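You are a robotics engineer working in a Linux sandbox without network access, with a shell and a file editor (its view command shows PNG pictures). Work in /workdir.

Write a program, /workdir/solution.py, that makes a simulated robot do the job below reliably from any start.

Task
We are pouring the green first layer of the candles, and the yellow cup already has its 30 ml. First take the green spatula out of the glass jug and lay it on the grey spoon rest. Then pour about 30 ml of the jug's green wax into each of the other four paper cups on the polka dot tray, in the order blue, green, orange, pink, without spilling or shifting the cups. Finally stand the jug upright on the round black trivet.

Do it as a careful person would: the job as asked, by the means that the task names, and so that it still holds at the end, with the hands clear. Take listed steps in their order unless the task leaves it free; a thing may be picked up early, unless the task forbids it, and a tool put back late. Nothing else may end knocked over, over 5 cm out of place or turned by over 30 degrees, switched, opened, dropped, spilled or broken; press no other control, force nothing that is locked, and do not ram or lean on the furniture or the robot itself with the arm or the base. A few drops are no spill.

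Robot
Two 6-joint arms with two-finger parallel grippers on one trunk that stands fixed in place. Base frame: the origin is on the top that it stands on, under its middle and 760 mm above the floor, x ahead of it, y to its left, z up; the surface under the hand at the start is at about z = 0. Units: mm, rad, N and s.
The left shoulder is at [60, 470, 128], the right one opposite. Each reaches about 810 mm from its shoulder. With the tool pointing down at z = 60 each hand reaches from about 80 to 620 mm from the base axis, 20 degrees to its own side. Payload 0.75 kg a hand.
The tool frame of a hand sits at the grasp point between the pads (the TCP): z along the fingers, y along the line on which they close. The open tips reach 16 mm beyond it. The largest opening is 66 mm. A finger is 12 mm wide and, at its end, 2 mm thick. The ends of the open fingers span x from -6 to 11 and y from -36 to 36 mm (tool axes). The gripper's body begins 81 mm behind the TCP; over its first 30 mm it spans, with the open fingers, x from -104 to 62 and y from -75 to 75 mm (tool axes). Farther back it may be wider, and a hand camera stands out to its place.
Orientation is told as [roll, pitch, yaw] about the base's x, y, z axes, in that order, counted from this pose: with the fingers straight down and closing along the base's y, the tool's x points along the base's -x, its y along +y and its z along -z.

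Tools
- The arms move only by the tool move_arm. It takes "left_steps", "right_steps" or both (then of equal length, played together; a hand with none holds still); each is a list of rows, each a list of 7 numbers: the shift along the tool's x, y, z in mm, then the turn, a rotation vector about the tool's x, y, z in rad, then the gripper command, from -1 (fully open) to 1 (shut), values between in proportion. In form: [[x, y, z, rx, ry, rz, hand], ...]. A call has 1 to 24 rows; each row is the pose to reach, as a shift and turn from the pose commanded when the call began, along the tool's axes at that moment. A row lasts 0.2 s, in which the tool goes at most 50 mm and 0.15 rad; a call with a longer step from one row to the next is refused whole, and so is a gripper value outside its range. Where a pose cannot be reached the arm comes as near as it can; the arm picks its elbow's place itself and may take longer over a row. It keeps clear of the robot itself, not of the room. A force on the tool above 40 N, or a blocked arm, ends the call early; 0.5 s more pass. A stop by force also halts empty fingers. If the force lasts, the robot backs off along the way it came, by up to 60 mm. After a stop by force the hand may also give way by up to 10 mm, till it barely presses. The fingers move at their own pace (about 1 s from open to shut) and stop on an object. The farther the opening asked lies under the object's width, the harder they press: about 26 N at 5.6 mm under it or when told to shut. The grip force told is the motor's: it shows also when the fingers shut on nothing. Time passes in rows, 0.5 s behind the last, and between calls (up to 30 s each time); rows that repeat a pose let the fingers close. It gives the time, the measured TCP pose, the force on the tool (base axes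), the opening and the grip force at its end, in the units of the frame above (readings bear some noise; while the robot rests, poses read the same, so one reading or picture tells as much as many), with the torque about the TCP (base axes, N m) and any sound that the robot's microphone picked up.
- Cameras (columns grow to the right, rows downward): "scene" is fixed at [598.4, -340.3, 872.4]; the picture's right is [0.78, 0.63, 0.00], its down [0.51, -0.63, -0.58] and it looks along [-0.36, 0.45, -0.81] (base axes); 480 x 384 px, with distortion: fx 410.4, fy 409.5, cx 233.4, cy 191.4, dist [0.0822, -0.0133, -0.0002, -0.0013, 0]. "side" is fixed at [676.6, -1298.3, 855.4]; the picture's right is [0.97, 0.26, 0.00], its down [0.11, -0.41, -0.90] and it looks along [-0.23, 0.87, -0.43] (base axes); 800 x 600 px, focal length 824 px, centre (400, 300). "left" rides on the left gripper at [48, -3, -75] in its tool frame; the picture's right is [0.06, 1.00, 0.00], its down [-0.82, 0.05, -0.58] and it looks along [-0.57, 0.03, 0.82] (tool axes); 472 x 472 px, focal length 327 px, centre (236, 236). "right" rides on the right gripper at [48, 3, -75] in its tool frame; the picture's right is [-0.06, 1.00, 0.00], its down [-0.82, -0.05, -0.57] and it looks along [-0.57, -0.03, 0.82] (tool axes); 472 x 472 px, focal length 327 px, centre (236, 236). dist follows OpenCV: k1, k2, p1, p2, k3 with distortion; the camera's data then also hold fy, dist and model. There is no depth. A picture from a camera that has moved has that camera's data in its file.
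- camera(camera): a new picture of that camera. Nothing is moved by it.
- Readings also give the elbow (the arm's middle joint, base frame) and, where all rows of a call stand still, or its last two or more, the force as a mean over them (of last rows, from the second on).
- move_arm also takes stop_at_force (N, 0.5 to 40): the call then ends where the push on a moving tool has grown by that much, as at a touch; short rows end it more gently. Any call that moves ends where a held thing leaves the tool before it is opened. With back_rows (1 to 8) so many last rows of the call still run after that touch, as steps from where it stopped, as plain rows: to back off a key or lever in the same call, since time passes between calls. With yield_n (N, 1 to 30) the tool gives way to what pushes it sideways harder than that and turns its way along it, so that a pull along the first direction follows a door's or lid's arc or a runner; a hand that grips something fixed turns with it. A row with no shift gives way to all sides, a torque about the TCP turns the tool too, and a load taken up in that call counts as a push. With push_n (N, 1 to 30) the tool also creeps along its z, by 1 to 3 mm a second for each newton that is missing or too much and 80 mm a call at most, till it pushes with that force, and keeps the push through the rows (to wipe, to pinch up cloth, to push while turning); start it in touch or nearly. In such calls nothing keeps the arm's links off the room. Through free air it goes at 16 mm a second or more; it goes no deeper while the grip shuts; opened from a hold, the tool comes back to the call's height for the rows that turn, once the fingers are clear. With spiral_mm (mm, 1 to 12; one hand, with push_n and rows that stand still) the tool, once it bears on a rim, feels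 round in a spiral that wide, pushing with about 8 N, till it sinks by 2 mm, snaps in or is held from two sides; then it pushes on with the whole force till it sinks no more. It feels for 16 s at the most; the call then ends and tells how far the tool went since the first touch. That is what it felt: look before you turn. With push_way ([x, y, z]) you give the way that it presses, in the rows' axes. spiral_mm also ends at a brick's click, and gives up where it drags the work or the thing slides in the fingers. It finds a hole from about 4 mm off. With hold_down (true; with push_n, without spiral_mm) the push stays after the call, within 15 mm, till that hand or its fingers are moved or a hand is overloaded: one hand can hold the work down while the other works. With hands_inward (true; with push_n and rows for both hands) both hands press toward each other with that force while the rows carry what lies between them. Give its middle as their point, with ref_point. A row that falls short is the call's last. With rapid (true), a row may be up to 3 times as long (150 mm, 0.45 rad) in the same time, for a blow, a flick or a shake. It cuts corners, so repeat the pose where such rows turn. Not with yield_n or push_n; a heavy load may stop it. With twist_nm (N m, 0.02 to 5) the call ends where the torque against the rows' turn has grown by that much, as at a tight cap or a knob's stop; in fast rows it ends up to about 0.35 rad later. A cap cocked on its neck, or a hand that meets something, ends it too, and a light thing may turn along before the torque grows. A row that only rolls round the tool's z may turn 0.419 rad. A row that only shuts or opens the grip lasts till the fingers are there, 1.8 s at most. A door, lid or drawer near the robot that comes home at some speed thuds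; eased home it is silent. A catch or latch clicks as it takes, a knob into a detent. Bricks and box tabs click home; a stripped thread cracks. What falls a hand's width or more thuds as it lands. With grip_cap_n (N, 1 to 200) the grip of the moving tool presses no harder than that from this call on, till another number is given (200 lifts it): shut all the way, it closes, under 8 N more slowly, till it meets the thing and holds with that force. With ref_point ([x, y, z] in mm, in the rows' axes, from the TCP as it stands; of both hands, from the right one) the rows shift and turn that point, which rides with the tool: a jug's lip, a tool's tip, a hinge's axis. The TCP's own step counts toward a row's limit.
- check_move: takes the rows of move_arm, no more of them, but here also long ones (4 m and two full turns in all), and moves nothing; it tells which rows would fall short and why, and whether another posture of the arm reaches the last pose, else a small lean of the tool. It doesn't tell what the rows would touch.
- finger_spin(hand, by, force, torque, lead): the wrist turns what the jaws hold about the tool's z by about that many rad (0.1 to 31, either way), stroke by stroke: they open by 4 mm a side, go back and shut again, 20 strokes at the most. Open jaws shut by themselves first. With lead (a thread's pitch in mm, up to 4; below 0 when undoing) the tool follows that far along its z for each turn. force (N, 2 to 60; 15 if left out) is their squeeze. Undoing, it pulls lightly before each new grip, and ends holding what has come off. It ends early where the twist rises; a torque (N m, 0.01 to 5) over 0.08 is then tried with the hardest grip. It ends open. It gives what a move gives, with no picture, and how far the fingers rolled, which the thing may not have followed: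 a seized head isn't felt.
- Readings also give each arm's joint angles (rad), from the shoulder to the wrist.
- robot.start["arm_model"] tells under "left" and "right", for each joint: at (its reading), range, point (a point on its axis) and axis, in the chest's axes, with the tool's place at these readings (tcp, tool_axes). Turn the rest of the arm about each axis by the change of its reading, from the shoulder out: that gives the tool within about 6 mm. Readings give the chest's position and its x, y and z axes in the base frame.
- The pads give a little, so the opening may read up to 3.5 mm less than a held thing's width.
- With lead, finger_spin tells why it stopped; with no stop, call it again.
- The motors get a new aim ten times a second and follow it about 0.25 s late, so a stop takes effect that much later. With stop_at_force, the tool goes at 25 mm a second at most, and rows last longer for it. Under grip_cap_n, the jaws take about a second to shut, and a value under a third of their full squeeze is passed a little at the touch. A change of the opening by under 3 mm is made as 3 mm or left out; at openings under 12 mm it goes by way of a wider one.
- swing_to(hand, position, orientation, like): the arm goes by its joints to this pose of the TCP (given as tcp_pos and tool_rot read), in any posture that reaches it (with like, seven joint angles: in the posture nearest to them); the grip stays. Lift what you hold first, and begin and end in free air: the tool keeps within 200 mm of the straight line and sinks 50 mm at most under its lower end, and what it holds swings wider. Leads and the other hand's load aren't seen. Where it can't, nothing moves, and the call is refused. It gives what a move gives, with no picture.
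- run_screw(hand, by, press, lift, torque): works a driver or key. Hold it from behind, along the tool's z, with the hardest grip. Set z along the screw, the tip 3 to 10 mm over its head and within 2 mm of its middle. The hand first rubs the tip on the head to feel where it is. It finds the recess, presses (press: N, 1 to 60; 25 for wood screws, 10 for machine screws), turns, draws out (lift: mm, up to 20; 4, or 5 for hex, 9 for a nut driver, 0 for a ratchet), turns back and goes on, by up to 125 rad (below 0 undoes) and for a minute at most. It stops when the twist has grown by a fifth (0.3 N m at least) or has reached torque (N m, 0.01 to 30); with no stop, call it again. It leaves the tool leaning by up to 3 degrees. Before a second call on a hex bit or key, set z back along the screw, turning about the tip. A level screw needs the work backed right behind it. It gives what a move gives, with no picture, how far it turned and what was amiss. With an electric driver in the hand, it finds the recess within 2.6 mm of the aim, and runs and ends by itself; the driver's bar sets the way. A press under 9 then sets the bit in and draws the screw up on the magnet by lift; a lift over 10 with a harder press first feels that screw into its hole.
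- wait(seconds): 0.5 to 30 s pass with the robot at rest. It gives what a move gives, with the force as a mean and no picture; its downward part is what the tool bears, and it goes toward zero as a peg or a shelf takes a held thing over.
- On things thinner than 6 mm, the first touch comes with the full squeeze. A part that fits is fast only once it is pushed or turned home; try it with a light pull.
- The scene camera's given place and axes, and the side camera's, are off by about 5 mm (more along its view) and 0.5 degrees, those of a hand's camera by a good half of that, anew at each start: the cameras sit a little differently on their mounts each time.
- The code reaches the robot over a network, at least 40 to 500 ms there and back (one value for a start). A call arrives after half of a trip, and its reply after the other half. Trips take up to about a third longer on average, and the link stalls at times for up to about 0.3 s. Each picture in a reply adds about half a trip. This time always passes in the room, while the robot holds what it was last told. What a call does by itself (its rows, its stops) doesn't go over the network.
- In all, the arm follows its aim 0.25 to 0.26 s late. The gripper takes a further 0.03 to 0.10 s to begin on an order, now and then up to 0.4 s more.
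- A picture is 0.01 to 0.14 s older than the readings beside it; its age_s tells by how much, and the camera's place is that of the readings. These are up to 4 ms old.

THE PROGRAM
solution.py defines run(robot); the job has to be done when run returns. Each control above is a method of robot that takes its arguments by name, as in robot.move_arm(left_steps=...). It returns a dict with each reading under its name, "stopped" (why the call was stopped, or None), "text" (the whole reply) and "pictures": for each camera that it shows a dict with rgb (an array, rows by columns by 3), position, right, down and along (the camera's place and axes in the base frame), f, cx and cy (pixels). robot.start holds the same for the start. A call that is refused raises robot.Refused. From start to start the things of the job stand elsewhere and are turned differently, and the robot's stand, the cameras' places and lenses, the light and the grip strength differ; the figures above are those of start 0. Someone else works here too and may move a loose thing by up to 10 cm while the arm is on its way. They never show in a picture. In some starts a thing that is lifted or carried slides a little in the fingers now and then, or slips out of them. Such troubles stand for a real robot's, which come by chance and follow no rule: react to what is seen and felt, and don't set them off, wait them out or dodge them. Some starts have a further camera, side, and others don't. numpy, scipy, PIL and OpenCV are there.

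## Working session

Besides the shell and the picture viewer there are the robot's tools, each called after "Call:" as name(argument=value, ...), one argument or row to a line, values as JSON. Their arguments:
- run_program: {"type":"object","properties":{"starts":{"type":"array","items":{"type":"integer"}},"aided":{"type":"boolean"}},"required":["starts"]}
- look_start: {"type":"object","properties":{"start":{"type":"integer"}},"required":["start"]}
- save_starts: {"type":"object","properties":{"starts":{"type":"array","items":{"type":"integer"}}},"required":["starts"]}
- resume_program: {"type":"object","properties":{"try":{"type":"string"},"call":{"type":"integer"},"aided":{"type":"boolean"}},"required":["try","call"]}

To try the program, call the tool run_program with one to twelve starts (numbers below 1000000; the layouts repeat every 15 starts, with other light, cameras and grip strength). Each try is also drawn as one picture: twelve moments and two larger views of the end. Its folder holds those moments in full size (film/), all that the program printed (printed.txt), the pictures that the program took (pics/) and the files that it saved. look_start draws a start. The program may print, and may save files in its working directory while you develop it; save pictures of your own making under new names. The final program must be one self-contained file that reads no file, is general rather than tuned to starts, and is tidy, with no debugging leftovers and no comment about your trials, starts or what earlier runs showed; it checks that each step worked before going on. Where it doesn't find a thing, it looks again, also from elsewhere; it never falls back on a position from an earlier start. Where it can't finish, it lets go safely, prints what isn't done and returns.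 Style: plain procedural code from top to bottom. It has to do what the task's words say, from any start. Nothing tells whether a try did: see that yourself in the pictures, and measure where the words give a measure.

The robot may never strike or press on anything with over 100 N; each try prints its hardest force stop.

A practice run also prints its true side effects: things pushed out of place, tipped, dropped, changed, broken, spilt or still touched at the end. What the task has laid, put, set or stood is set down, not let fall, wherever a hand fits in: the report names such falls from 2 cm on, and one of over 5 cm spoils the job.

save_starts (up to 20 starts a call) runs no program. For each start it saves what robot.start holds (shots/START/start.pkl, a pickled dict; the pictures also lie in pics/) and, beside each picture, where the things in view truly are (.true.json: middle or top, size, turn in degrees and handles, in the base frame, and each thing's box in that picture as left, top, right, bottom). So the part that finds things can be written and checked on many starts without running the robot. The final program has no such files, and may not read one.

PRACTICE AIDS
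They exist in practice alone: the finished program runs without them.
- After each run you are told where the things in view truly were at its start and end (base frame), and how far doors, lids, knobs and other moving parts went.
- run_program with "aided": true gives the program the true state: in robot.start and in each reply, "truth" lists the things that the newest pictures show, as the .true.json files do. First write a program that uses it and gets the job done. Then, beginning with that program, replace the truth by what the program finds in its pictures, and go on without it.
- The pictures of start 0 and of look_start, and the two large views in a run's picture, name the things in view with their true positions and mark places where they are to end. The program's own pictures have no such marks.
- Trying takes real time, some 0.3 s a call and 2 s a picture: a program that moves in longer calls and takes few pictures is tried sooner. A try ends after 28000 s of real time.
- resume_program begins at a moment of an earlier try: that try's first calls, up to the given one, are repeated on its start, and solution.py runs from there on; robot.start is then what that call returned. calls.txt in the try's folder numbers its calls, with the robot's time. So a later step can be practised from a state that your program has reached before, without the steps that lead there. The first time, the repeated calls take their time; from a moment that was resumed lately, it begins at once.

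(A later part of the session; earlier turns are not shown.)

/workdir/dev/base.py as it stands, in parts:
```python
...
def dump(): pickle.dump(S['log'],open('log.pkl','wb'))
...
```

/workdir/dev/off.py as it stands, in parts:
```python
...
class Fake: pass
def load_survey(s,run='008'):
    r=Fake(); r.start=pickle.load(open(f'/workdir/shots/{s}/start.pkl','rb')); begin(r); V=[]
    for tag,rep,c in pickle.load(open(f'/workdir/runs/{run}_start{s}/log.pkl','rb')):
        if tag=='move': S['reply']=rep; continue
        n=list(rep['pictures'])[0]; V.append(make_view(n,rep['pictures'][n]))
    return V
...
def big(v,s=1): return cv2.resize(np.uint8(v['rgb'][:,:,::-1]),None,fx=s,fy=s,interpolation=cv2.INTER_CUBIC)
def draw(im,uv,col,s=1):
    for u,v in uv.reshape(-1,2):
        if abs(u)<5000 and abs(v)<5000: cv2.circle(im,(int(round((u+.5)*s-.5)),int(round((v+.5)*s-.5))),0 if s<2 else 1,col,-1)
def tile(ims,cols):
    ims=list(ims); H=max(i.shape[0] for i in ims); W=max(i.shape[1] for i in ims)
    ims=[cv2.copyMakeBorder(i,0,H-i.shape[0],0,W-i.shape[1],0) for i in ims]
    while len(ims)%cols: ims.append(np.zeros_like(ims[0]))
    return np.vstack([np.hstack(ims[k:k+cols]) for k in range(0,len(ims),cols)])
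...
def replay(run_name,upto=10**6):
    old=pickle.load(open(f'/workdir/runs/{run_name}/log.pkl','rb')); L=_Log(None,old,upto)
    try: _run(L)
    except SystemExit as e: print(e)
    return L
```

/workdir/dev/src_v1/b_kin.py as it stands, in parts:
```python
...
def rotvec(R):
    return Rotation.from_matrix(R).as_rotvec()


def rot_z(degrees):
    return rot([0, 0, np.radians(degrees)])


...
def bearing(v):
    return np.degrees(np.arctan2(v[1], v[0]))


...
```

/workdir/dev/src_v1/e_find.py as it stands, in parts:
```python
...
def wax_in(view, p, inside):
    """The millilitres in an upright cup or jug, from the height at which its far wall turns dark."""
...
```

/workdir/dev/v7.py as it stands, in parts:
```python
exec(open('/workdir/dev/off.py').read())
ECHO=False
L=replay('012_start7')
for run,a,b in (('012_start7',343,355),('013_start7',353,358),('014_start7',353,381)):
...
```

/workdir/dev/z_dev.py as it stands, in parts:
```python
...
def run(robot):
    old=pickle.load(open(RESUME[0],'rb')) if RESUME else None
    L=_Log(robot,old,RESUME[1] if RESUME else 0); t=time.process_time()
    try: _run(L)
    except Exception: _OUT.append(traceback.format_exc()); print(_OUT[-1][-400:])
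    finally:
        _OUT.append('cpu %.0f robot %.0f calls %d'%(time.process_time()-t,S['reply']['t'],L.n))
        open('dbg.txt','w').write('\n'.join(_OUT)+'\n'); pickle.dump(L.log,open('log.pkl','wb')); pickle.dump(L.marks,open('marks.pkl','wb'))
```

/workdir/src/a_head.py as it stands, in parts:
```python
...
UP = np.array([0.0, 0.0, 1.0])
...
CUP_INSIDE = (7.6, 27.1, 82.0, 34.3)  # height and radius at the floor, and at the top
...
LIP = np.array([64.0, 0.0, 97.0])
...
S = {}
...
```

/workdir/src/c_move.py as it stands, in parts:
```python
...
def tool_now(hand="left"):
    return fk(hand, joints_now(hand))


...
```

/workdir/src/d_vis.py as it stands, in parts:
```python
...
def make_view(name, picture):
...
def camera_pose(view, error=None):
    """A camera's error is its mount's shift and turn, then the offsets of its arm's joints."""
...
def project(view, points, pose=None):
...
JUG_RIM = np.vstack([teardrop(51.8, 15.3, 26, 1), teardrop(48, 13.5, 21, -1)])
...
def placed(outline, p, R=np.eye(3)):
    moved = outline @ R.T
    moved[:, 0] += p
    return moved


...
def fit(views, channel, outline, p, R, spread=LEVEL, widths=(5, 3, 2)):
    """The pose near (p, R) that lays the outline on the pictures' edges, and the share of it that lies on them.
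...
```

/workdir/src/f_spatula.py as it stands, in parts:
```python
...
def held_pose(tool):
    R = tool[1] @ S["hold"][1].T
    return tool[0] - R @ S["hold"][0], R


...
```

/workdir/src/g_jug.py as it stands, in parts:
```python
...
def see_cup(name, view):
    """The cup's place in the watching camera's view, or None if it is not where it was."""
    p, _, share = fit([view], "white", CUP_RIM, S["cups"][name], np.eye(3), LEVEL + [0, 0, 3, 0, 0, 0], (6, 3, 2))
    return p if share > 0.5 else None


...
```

View /workdir/view/a.png

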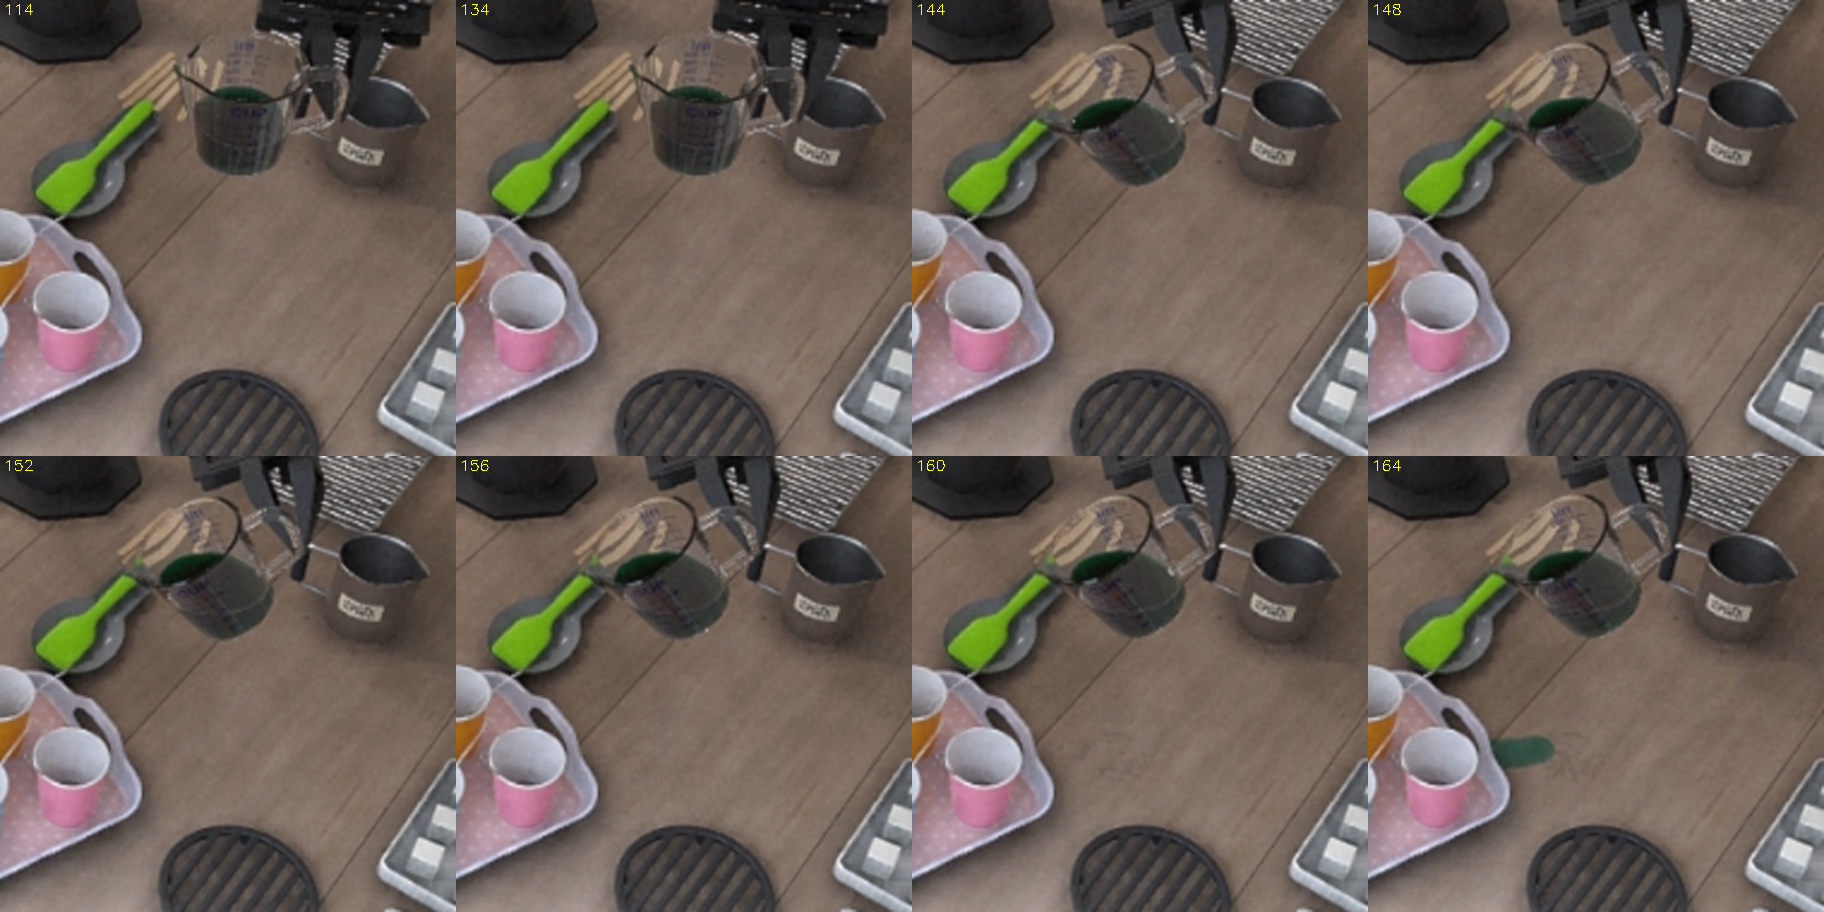

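```bash
cd /workdir; cat > dev/v8.py <<'E'
exec(open('/workdir/dev/off.py').read())
ECHO=False
L=replay('012_start7',360)
def V(i): 
    n=list(L.log[i][2]['pictures'])[0]; return make_view(n,L.log[i][2]['pictures'][n])
def unrolled(view,p):
    floor, floor_radius, top, top_radius = CUP_INSIDE
    c = camera_pose(view)[0]
    heights = np.arange(45,0,-0.25)
    radii = floor_radius + (top_radius - floor_radius) * (heights - floor) / (top - floor)
    angle = np.radians(bearing(p - c) + np.arange(-80, 80, .5))
    wall = p + radii[:, None, None] * np.c_[np.cos(angle), np.sin(angle), 0 * angle] + heights[:, None, None] * UP
    uv=project(view,wall).astype(np.float32); im=np.uint8(cv2.remap(view['rgb'],uv[...,0],uv[...,1],cv2.INTER_CUBIC).clip(0,255)[...,::-1]).copy()
    im[int((45-19.9)*4),::4]=(0,255,255); im[int((45-7.6)*4),::8]=(0,0,255)
    return im
ims=[]
for i,n in [(111,'blue'),(139,'blue'),(145,'blue'),(149,'blue'),(152,'blue'),(206,'yellow'),(198,'green'),(202,'green'),(206,'green'),(209,'green'),(160,'yellow'),(259,'orange'),(267,'orange'),(271,'orange'),(274,'orange'),(282,'pink'),(330,'pink'),(342,'pink'),(344,'pink'),(347,'pink'),(13,'yellow'),(15,'yellow'),(10,'yellow'),(350,'blue'),(350,'yellow')]:
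    while L.log[i][0]!='camera': i+=1
    v=V(i); p=see_cup(n,v); 
    if p is None: p=S['cups'][n]
    im=unrolled(v,p); cv2.putText(im,f'{i} {n} {wax_in(v,p,CUP_INSIDE):.1f}',(3,14),0,0.5,(0,0,0),1); ims.append(im)
cv2.imwrite('/workdir/view/a.png',tile(ims,5))
E
python dev/v8.py
```

```text
Traceback (most recent call last):
  File "/workdir/dev/v8.py", line 3, in <module>
    L=replay('012_start7',360)
  File "<string>", line 38, in replay
  File "/workdir/src/h_run.py", line 10, in run
    stand_jug()
    ~~~~~~~~~^^
  File "/workdir/src/g_jug.py", line 185, in stand_jug
    views = look("right", trivet + 70 * UP, 0, 45, 380, np.vstack([loaded_balls(q) for q in descent[::4]]))
  File "/workdir/src/d_vis.py", line 88, in look
    return [snap(hand)]
            ~~~~^^^^^^
  File "/workdir/src/d_vis.py", line 19, in snap
    return make_view(name, S["robot"].camera(camera=name)["pictures"][name])
                           ~~~~~~~~~~~~~~~~~^^^^^^^^^^^^^
  File "<string>", line 33, in call
AttributeError: 'NoneType' object has no attribute 'camera'
```

View /workdir/view/a.png

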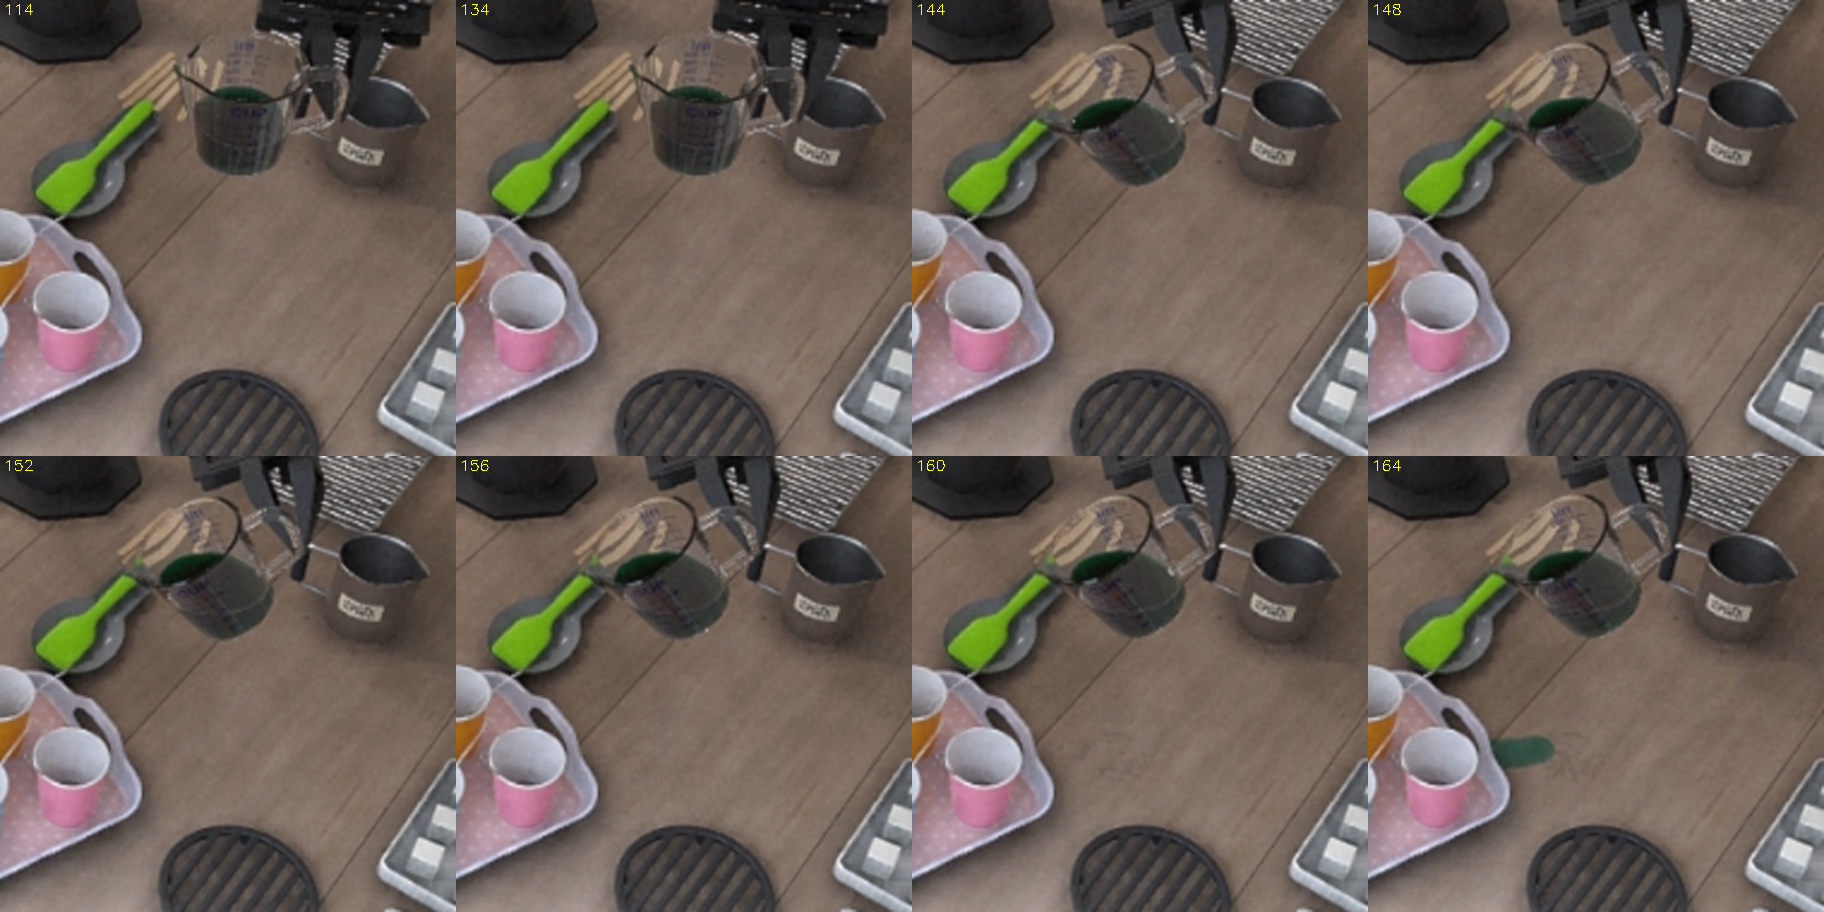

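```bash
cd /workdir; cat >> dev/off.py <<'E'
def load_run(name):
    """state of a finished run + accessor for its views"""
    import os
    log=pickle.load(open(f'/workdir/runs/{name}/log.pkl','rb')); f=f'/workdir/runs/{name}/state.pkl'
    S.clear(); S.update(pickle.load(open(f,'rb'))); r=Fake(); r.n=0; r.truth=[]; r.marks=[]; S['robot']=r
    def V(i):
        while log[i][0]!='camera': i+=1
        j=i
        while log[j][0] in('camera',) or isinstance(log[j][2],str): j-=1
        S['reply']=log[j][2]; n=list(log[i][2]['pictures'])[0]; return make_view(n,log[i][2]['pictures'][n])
    return log,V
E
sed -i "s/pickle.dump(L.marks,open('marks.pkl','wb'))/pickle.dump(L.marks,open('marks.pkl','wb')); pickle.dump({k:v for k,v in S.items() if k!='robot'},open('state.pkl','wb'))/" dev/z_dev.py
python - <<'E'
exec(open('/workdir/dev/off.py').read()); ECHO=False
replay('012_start7'); pickle.dump({k:v for k,v in S.items() if k!='robot'},open('/workdir/runs/012_start7/state.pkl','wb'))
s=open('/workdir/dev/v8.py').read(); a=s.index('L=replay'); b=s.index('def unrolled')
open('/workdir/dev/v8.py','w').write(s[:a]+"log,V=load_run('012_start7')\n"+s[b:].replace('L.log','log'))
E
python dev/v8.py
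```

```text
(no output)
```

View /workdir/view/a.png

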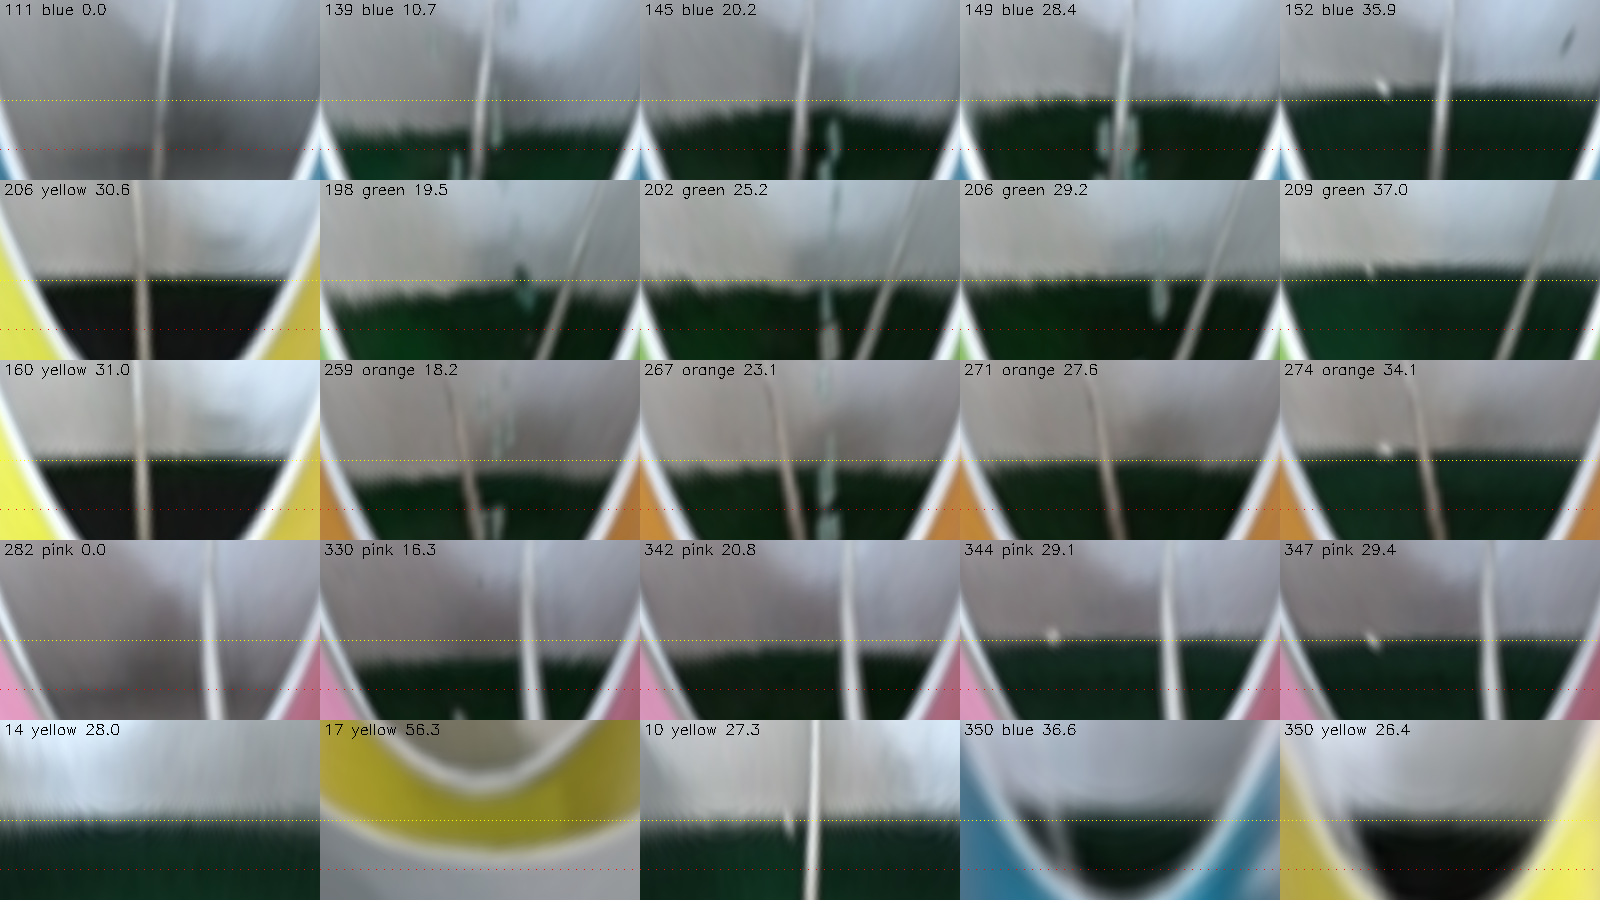

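```bash
cd /workdir; cat > dev/v9.py <<'E'
exec(open('/workdir/dev/off.py').read())
log,V=load_run('012_start7'); ims=[]; rng=np.random.default_rng(0)
for i in (111,116,141,152,160,165,206,217,222,271,282,287,344,361,367):
    v=V(i); p,R=held_pose(tool_now()); t0=time.time()
    p1,R1,sh=fit([v],'light',JUG_RIM,p,R,np.array([6,6,10,.12,.06,.1]),(8,4,2.5)); dt=time.time()-t0
    tr=[x for x in log[i][2].get('truth',[]) if 'jug' in x['name']]
    h=rot_z(bearing(-np.cross(UP,R[:,1])))
    print(i,'lip shift',(p1+R1@LIP-p-R@LIP)@h,'turn',np.degrees(rotvec(R.T@R1)),'share %.2f'%sh,'centre',p1+R1@[-19,0,49]-tr[0]['centre'],p+R@[-19,0,49]-tr[0]['centre'],'%.2f s'%dt)
    im=big(v,2); draw(im,project(v,placed(JUG_RIM,p1,R1)[:,0]),(0,255,255),2); u=project(v,p+R@[0,0,97]).astype(int)*2
    im=cv2.copyMakeBorder(im,200,200,200,200,0)[u[1]+10:u[1]+390,u[0]+10:u[0]+390]; ims.append(im)
cv2.imwrite('/workdir/view/a.png',tile(ims,5))
E
python dev/v9.py
```

```text
111 lip shift [-1.6 -2.7 -2.8] turn [2.7 1.4 0.1] share 0.63 centre [-1.6 -0.1 -1.7] [-2.1 -1.6 -1.3] 0.03 s
116 lip shift [-2.8 -4.5 -3.1] turn [ 0.3  2.8 -1.3] share 0.75 centre [-2.2  1.6  0.2] [-1.5 -1.1 -1.2] 0.02 s
141 lip shift [-3.8 -3.4 -2.2] turn [ 0.9  1.6 -0.7] share 0.81 centre [-0.8  1.3 -1.2] [-1.4 -1.9 -1.5] 0.02 s
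152 lip shift [-4.2 -4.2 -3.7] turn [ 0.5  3.4 -1.3] share 0.76 centre [-0.9  1.3 -0.1] [-1.2 -2.  -1.8] 0.02 s
160 lip shift [-2.4 -2.6 -2. ] turn [ 0.   0.9 -0.3] share 0.61 centre [-1.6  1.4 -2.1] [-2.9 -1.5 -1.5] 0.02 s
165 lip shift [-2.2 -3.7 -2.3] turn [-2.9  1.6 -0.9] share 0.59 centre [-2.5  3.7 -1.9] [-2.1 -1.1 -2.2] 0.03 s
206 lip shift [-1.1 -3.1 -1.2] turn [-4.6  0.5 -0.3] share 0.63 centre [-3.4  5.1 -2.8] [-1.6 -1.2 -2.4] 0.03 s
217 lip shift [-0.2 -5.2 -3.2] turn [ 2.1  1.5 -0.7] share 0.64 centre [-3.4 -0.6 -1.8] [-1.3 -1.9 -1.2] 0.02 s
222 lip shift [-3.6 -5.5 -4. ] turn [-0.2  3.5 -1.3] share 0.84 centre [-3.5  1.7  0.1] [-1.4 -1.7 -1.3] 0.04 s
271 lip shift [-2.6 -5.9 -3.1] turn [ 3.7  0.8 -1.1] share 0.90 centre [-0.9  0.4 -3.2] [-1.1 -1.8 -1.4] 0.04 s
282 lip shift [-3.7 -6.1 -4.2] turn [ 0.4  3.1 -1.4] share 0.73 centre [-2.1  1.7 -0.8] [-0.1 -2.1 -1.6] 0.04 s
287 lip shift [-4.7 -6.3 -3.4] turn [ 2.2  2.1 -1.5] share 0.89 centre [-0.5  2.3 -2.3] [-0.2 -1.4 -2. ] 0.03 s
344 lip shift [-1.4 -5.8 -2.2] turn [ 1.2 -1.3 -1.4] share 0.88 centre [-1.1  2.1 -5.5] [-0.4 -1.6 -1.6] 0.04 s
361 lip shift [-1.8 -8.5 -0.8] turn [ 1.1 -0.1 -2.6] share 0.72 centre [-4.  -0.6 -1.4] [-0.4 -2.6 -0.5] 0.04 s
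367 lip shift [-2.5 -7.2 -1.8] turn [ 1.1  0.6 -1.9] share 0.76 centre [-3.6  0.3 -1. ] [-0.3 -2.9 -0.2] 0.03 s
```

View /workdir/view/a.png

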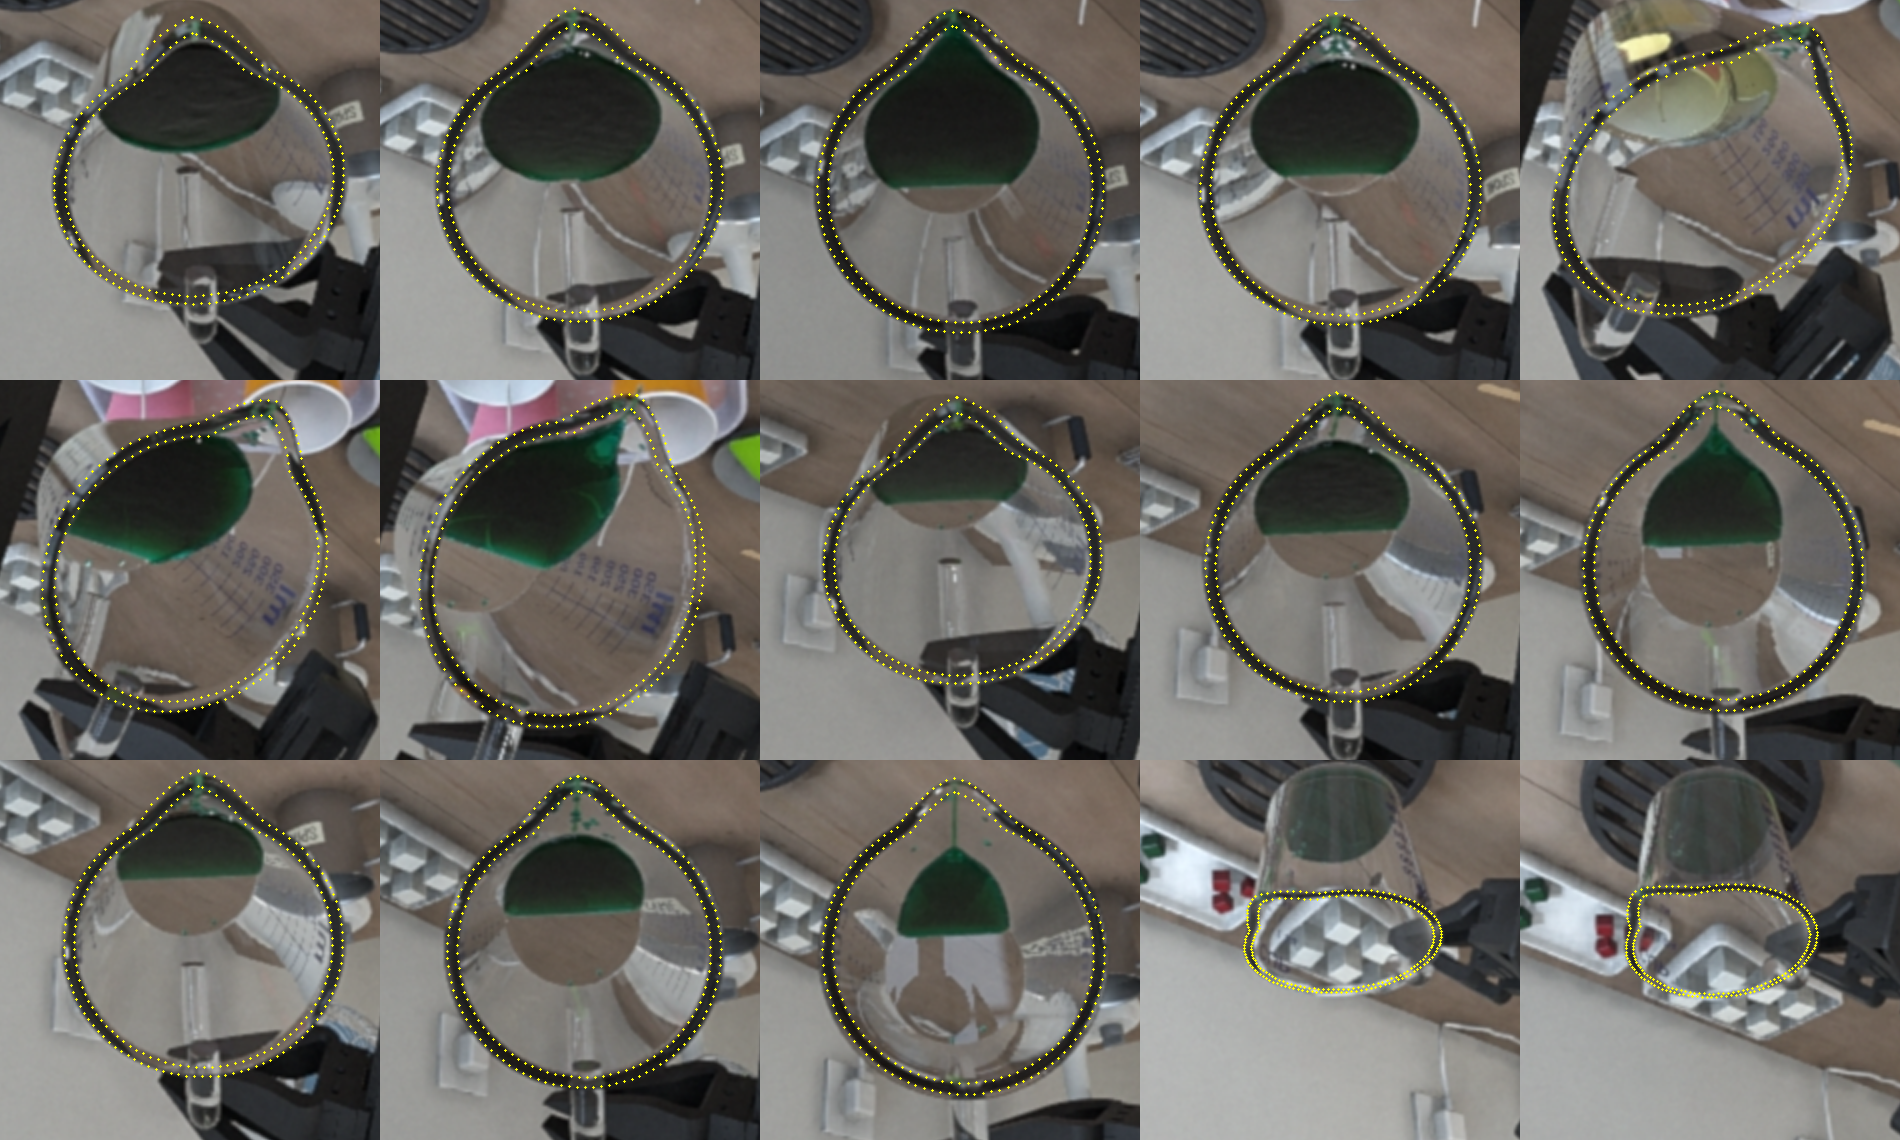

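```bash
cd /workdir; ls; ls src dev runs; wc -l src/*; cat dev/build.sh; cat src/a_head.py src/b_kin.py
```

```text
dev
pics
runs
shots
solution.py
src
start0
view
dev:
ba0.pkl
ba0.py
base.py
build.sh
cal.pkl
calib.pkl
crop.py
e1.py
e2.py
e3.py
e4.py
e5.py
e6.py
e7.py
err.pkl
forces.py
mont.py
mot.py
off.py
old_carve.py
pics.py
pr.sh
probe1.py
sim.py
sim2.py
src_v1
summ.py
t1.py
t2.py
t3.py
t4.py
t5.py
t6.py
t7.py
t8.py
u1.py
u10.py
u11.py
u12.py
u2.py
u3.py
u4.py
u5.py
u6.py
u7.py
u8.py
u9.py
v1.py
v2.py
v3.py
v4.py
v5.py
v6.py
v7.py
v8.py
v9.py
vis.py
x1.py
z_dev.py
zoom.py

runs:
002_start0
003_start0
003_start3
003_start7
004_start7
005_start7
006_start7
007_start7
008_start1
008_start2
008_start4
008_start5
008_start6
008_start9
009_start7
010_start7
011_start7
012_start7
013_start7
014_start7
015_start7

src:
a_head.py
b_kin.py
c_move.py
d_vis.py
e_find.py
f_spatula.py
g_jug.py
h_run.py
   52 src/a_head.py
   96 src/b_kin.py
  163 src/c_move.py
  299 src/d_vis.py
   97 src/e_find.py
  156 src/f_spatula.py
  202 src/g_jug.py
   10 src/h_run.py
 1075 total
#!/bin/bash
# build.sh [run call] : dev build ; build.sh final
cd /workdir
if [ "$1" = final ]; then cat src/[a-y]_*.py | grep -vE '^\s*dbg(_[a-z]+)?\(' > solution.py
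else cat src/[a-y]_*.py dev/z_dev.py > solution.py
 if [ -n "$1" ]; then echo "RESUME=('/workdir/runs/$1/log.pkl',$2)" >> solution.py; else echo "RESUME=None" >> solution.py; fi
fi
python -c "compile(open('solution.py').read(),'s','exec')" && wc -l solution.py
"""Spatula onto the spoon rest, 30 ml of wax into each of four cups, jug onto the trivet.

The left hand does the work and the right hand's camera watches it. Lengths are in mm and
angles in degrees, except joint angles and rotation vectors, which are in rad. A pose is a
position p and a rotation matrix R.
"""
from itertools import product

import cv2
import numpy as np
from scipy.ndimage import label, map_coordinates
from scipy.optimize import least_squares
from scipy.spatial.transform import Rotation

# The robot
HANDS = ("left", "right")
JOINTS = [0, 1, 3, 4, 5, 6]
UP = np.array([0.0, 0.0, 1.0])
TOOL_DOWN = np.diag([-1.0, 1.0, -1.0])
PARK = np.array([0.1, -0.35, 1.6, 0.0, 1.75, 0.1])
FLYING_HEIGHT = 225
FINGERTIPS = np.array([[7.8, -33, 16], [-2, -33, 16], [7.8, 33, 16], [-2, 33, 16]])
HAND_BALLS = np.array([[2, 33, 4, 12], [2, -33, 4, 12], [0, 40, -35, 28], [0, -40, -35, 28], [0, 0, -30, 25],
                       [0, 40, -97, 38], [0, -40, -97, 38], [-68, 0, -100, 42], [42, 0, -92, 28],
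                       [0, 0, -150, 50], [0, 0, -200, 50]], float)
TRUNK = np.array([[10 - 0.2 * z, 0, z, 45] for z in range(50, 600, 50)], float)
TABLE_MIDDLE = np.array([380.0, 0.0, 0.0])
HAND_CAMERA_SPREAD = np.array([2, 2, 4, 0.006, 0.006, 0.006, 0.015, 0.015, 0.02, 0.04, 0.04, 0.04])
FIXED_CAMERA_SPREAD = np.array([5, 5, 8, 0.01, 0.01, 0.01, 1, 1, 1, 1, 1, 1])
LEVEL = np.array([20, 20, 0.01, 1e-4, 1e-4, 0.3])
FREE = np.array([15, 15, 15, 0.15, 0.2, 0.2])

# The job and the shapes of its things. The jug's frame has its origin under its axis and x toward the spout.
ORDER = ("blue", "green", "orange", "pink")
PORTION = 30.0
HUES = {"blue": 197, "green": 86, "orange": 32, "pink": 335, "yellow": 56}
CUP_RADIUS, CUP_TOP, WICK_TOP = 37.5, 82.0, 155.0
CUP_INSIDE = (7.6, 27.1, 82.0, 34.3)  # height and radius at the floor, and at the top
JUG_INSIDE = (5.0, 39.0, 97.0, 48.0)
TRIVET_TOP = 18.0
LIP = np.array([64.0, 0.0, 97.0])
HANDLE = np.array([-85.0, 0.0, 60.0])
JUG_BALLS = np.array([[0, 0, 35, 56], [0, 0, 70, 58], [50, 0, 90, 18], [-75, 0, 60, 38]], float)
GIVE = 6.0  # the jug's weight tips it forward by so much between the pads

S = {}


class Failed(Exception):
    """A step could not be done."""


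# ---------------------------------------------------------------- geometry and kinematics

def unit(v):
    return v / np.maximum(np.linalg.norm(v, axis=-1, keepdims=True), 1e-9)


def rot(vector):
    return cv2.Rodrigues(np.array(vector, float))[0]


def rotvec(R):
    return Rotation.from_matrix(R).as_rotvec()


def rot_z(degrees):
    return rot([0, 0, np.radians(degrees)])


def rot_y(degrees):
    return rot([0, np.radians(degrees), 0])


def squared(axes):
    u, _, vt = np.linalg.svd(np.array(axes, float).T)
    return u @ vt


def bearing(v):
    return np.degrees(np.arctan2(v[1], v[0]))


def tool_axes(heading, lean):
    """Fingers lean from straight down toward heading; the camera trails behind them."""
    return rot_z(heading) @ rot_y(-lean) @ TOOL_DOWN


def read_pose(reply, hand):
    turn = Rotation.from_euler("xyz", reply[hand + "_tool_rot"]).as_matrix()
    return np.array(reply[hand + "_tcp_pos"], float), turn @ TOOL_DOWN


def chain(hand, q):
    """Tool position and axes, and each joint's point and axis, at the joint angles q."""
    arm = S["arm"][hand]
    R, t, points, axes = np.eye(3), np.zeros(3), [], []
    for point, axis, angle in zip(arm["point"], arm["axis"], q - arm["at"]):
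        points.append(R @ point + t)
        axes.append(R @ axis)
        R = R @ rot(axis * angle)
        t = points[-1] - R @ point
    return R @ arm["tcp"] + t, R @ arm["axes"], np.array(points), np.array(axes)


def fk(hand, q):
    return chain(hand, q)[:2]


def ik(hand, p, R, seed):
    q = np.array(seed, float)
    for _ in range(30):
        p_now, R_now, points, axes = chain(hand, q)
        error = np.r_[(p - p_now) / 200, cv2.Rodrigues(R @ R_now.T)[0].ravel()]
        if np.abs(error).max() < 1e-4:
            return q
        J = np.vstack([np.cross(axes, p_now - points).T / 200, axes.T])
        step = J.T @ np.linalg.solve(J @ J.T + 1e-4 * np.eye(6), error)
        q += step * min(1, 0.4 / np.abs(step).max())
    return None


def read_joints(hand, pose=None):
    seed = np.array(S["reply"][hand + "_joint angles"])[JOINTS]
    q = ik(hand, *(pose or read_pose(S["reply"], hand)), seed)
    return seed if q is None else q


def begin(robot):
    start = robot.start
    chest, frame = np.array(start["chest position"], float), squared(start["chest axes"])
    S.clear()
    S.update(robot=robot, reply=start, arm={}, mount={}, told={}, aim={}, trim={}, jaws={}, clear={}, tips={},
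             places={}, holding=None)
    S["error"] = {name: np.zeros(12) for name in start["pictures"]}
    for hand in HANDS:
        model, picture = start["arm_model"][hand], start["pictures"][hand]
        S["arm"][hand] = dict(
            at=np.array(model["at"])[JOINTS], range=np.array(model["range"])[JOINTS],
            point=np.array(model["point"])[JOINTS] @ frame.T + chest,
            axis=unit(np.array(model["axis"])[JOINTS]) @ frame.T,
            tcp=frame @ model["tcp"] + chest, axes=frame @ squared(model["tool_axes"]))
        p, R = S["told"][hand] = read_pose(start, hand)
        axes = squared([picture["right"], picture["down"], picture["along"]])
        S["mount"][hand] = R.T @ (picture["position"] - p), R.T @ axes
        S["aim"][hand], S["trim"][hand], S["jaws"][hand] = read_joints(hand), np.zeros(6), -1.0
```

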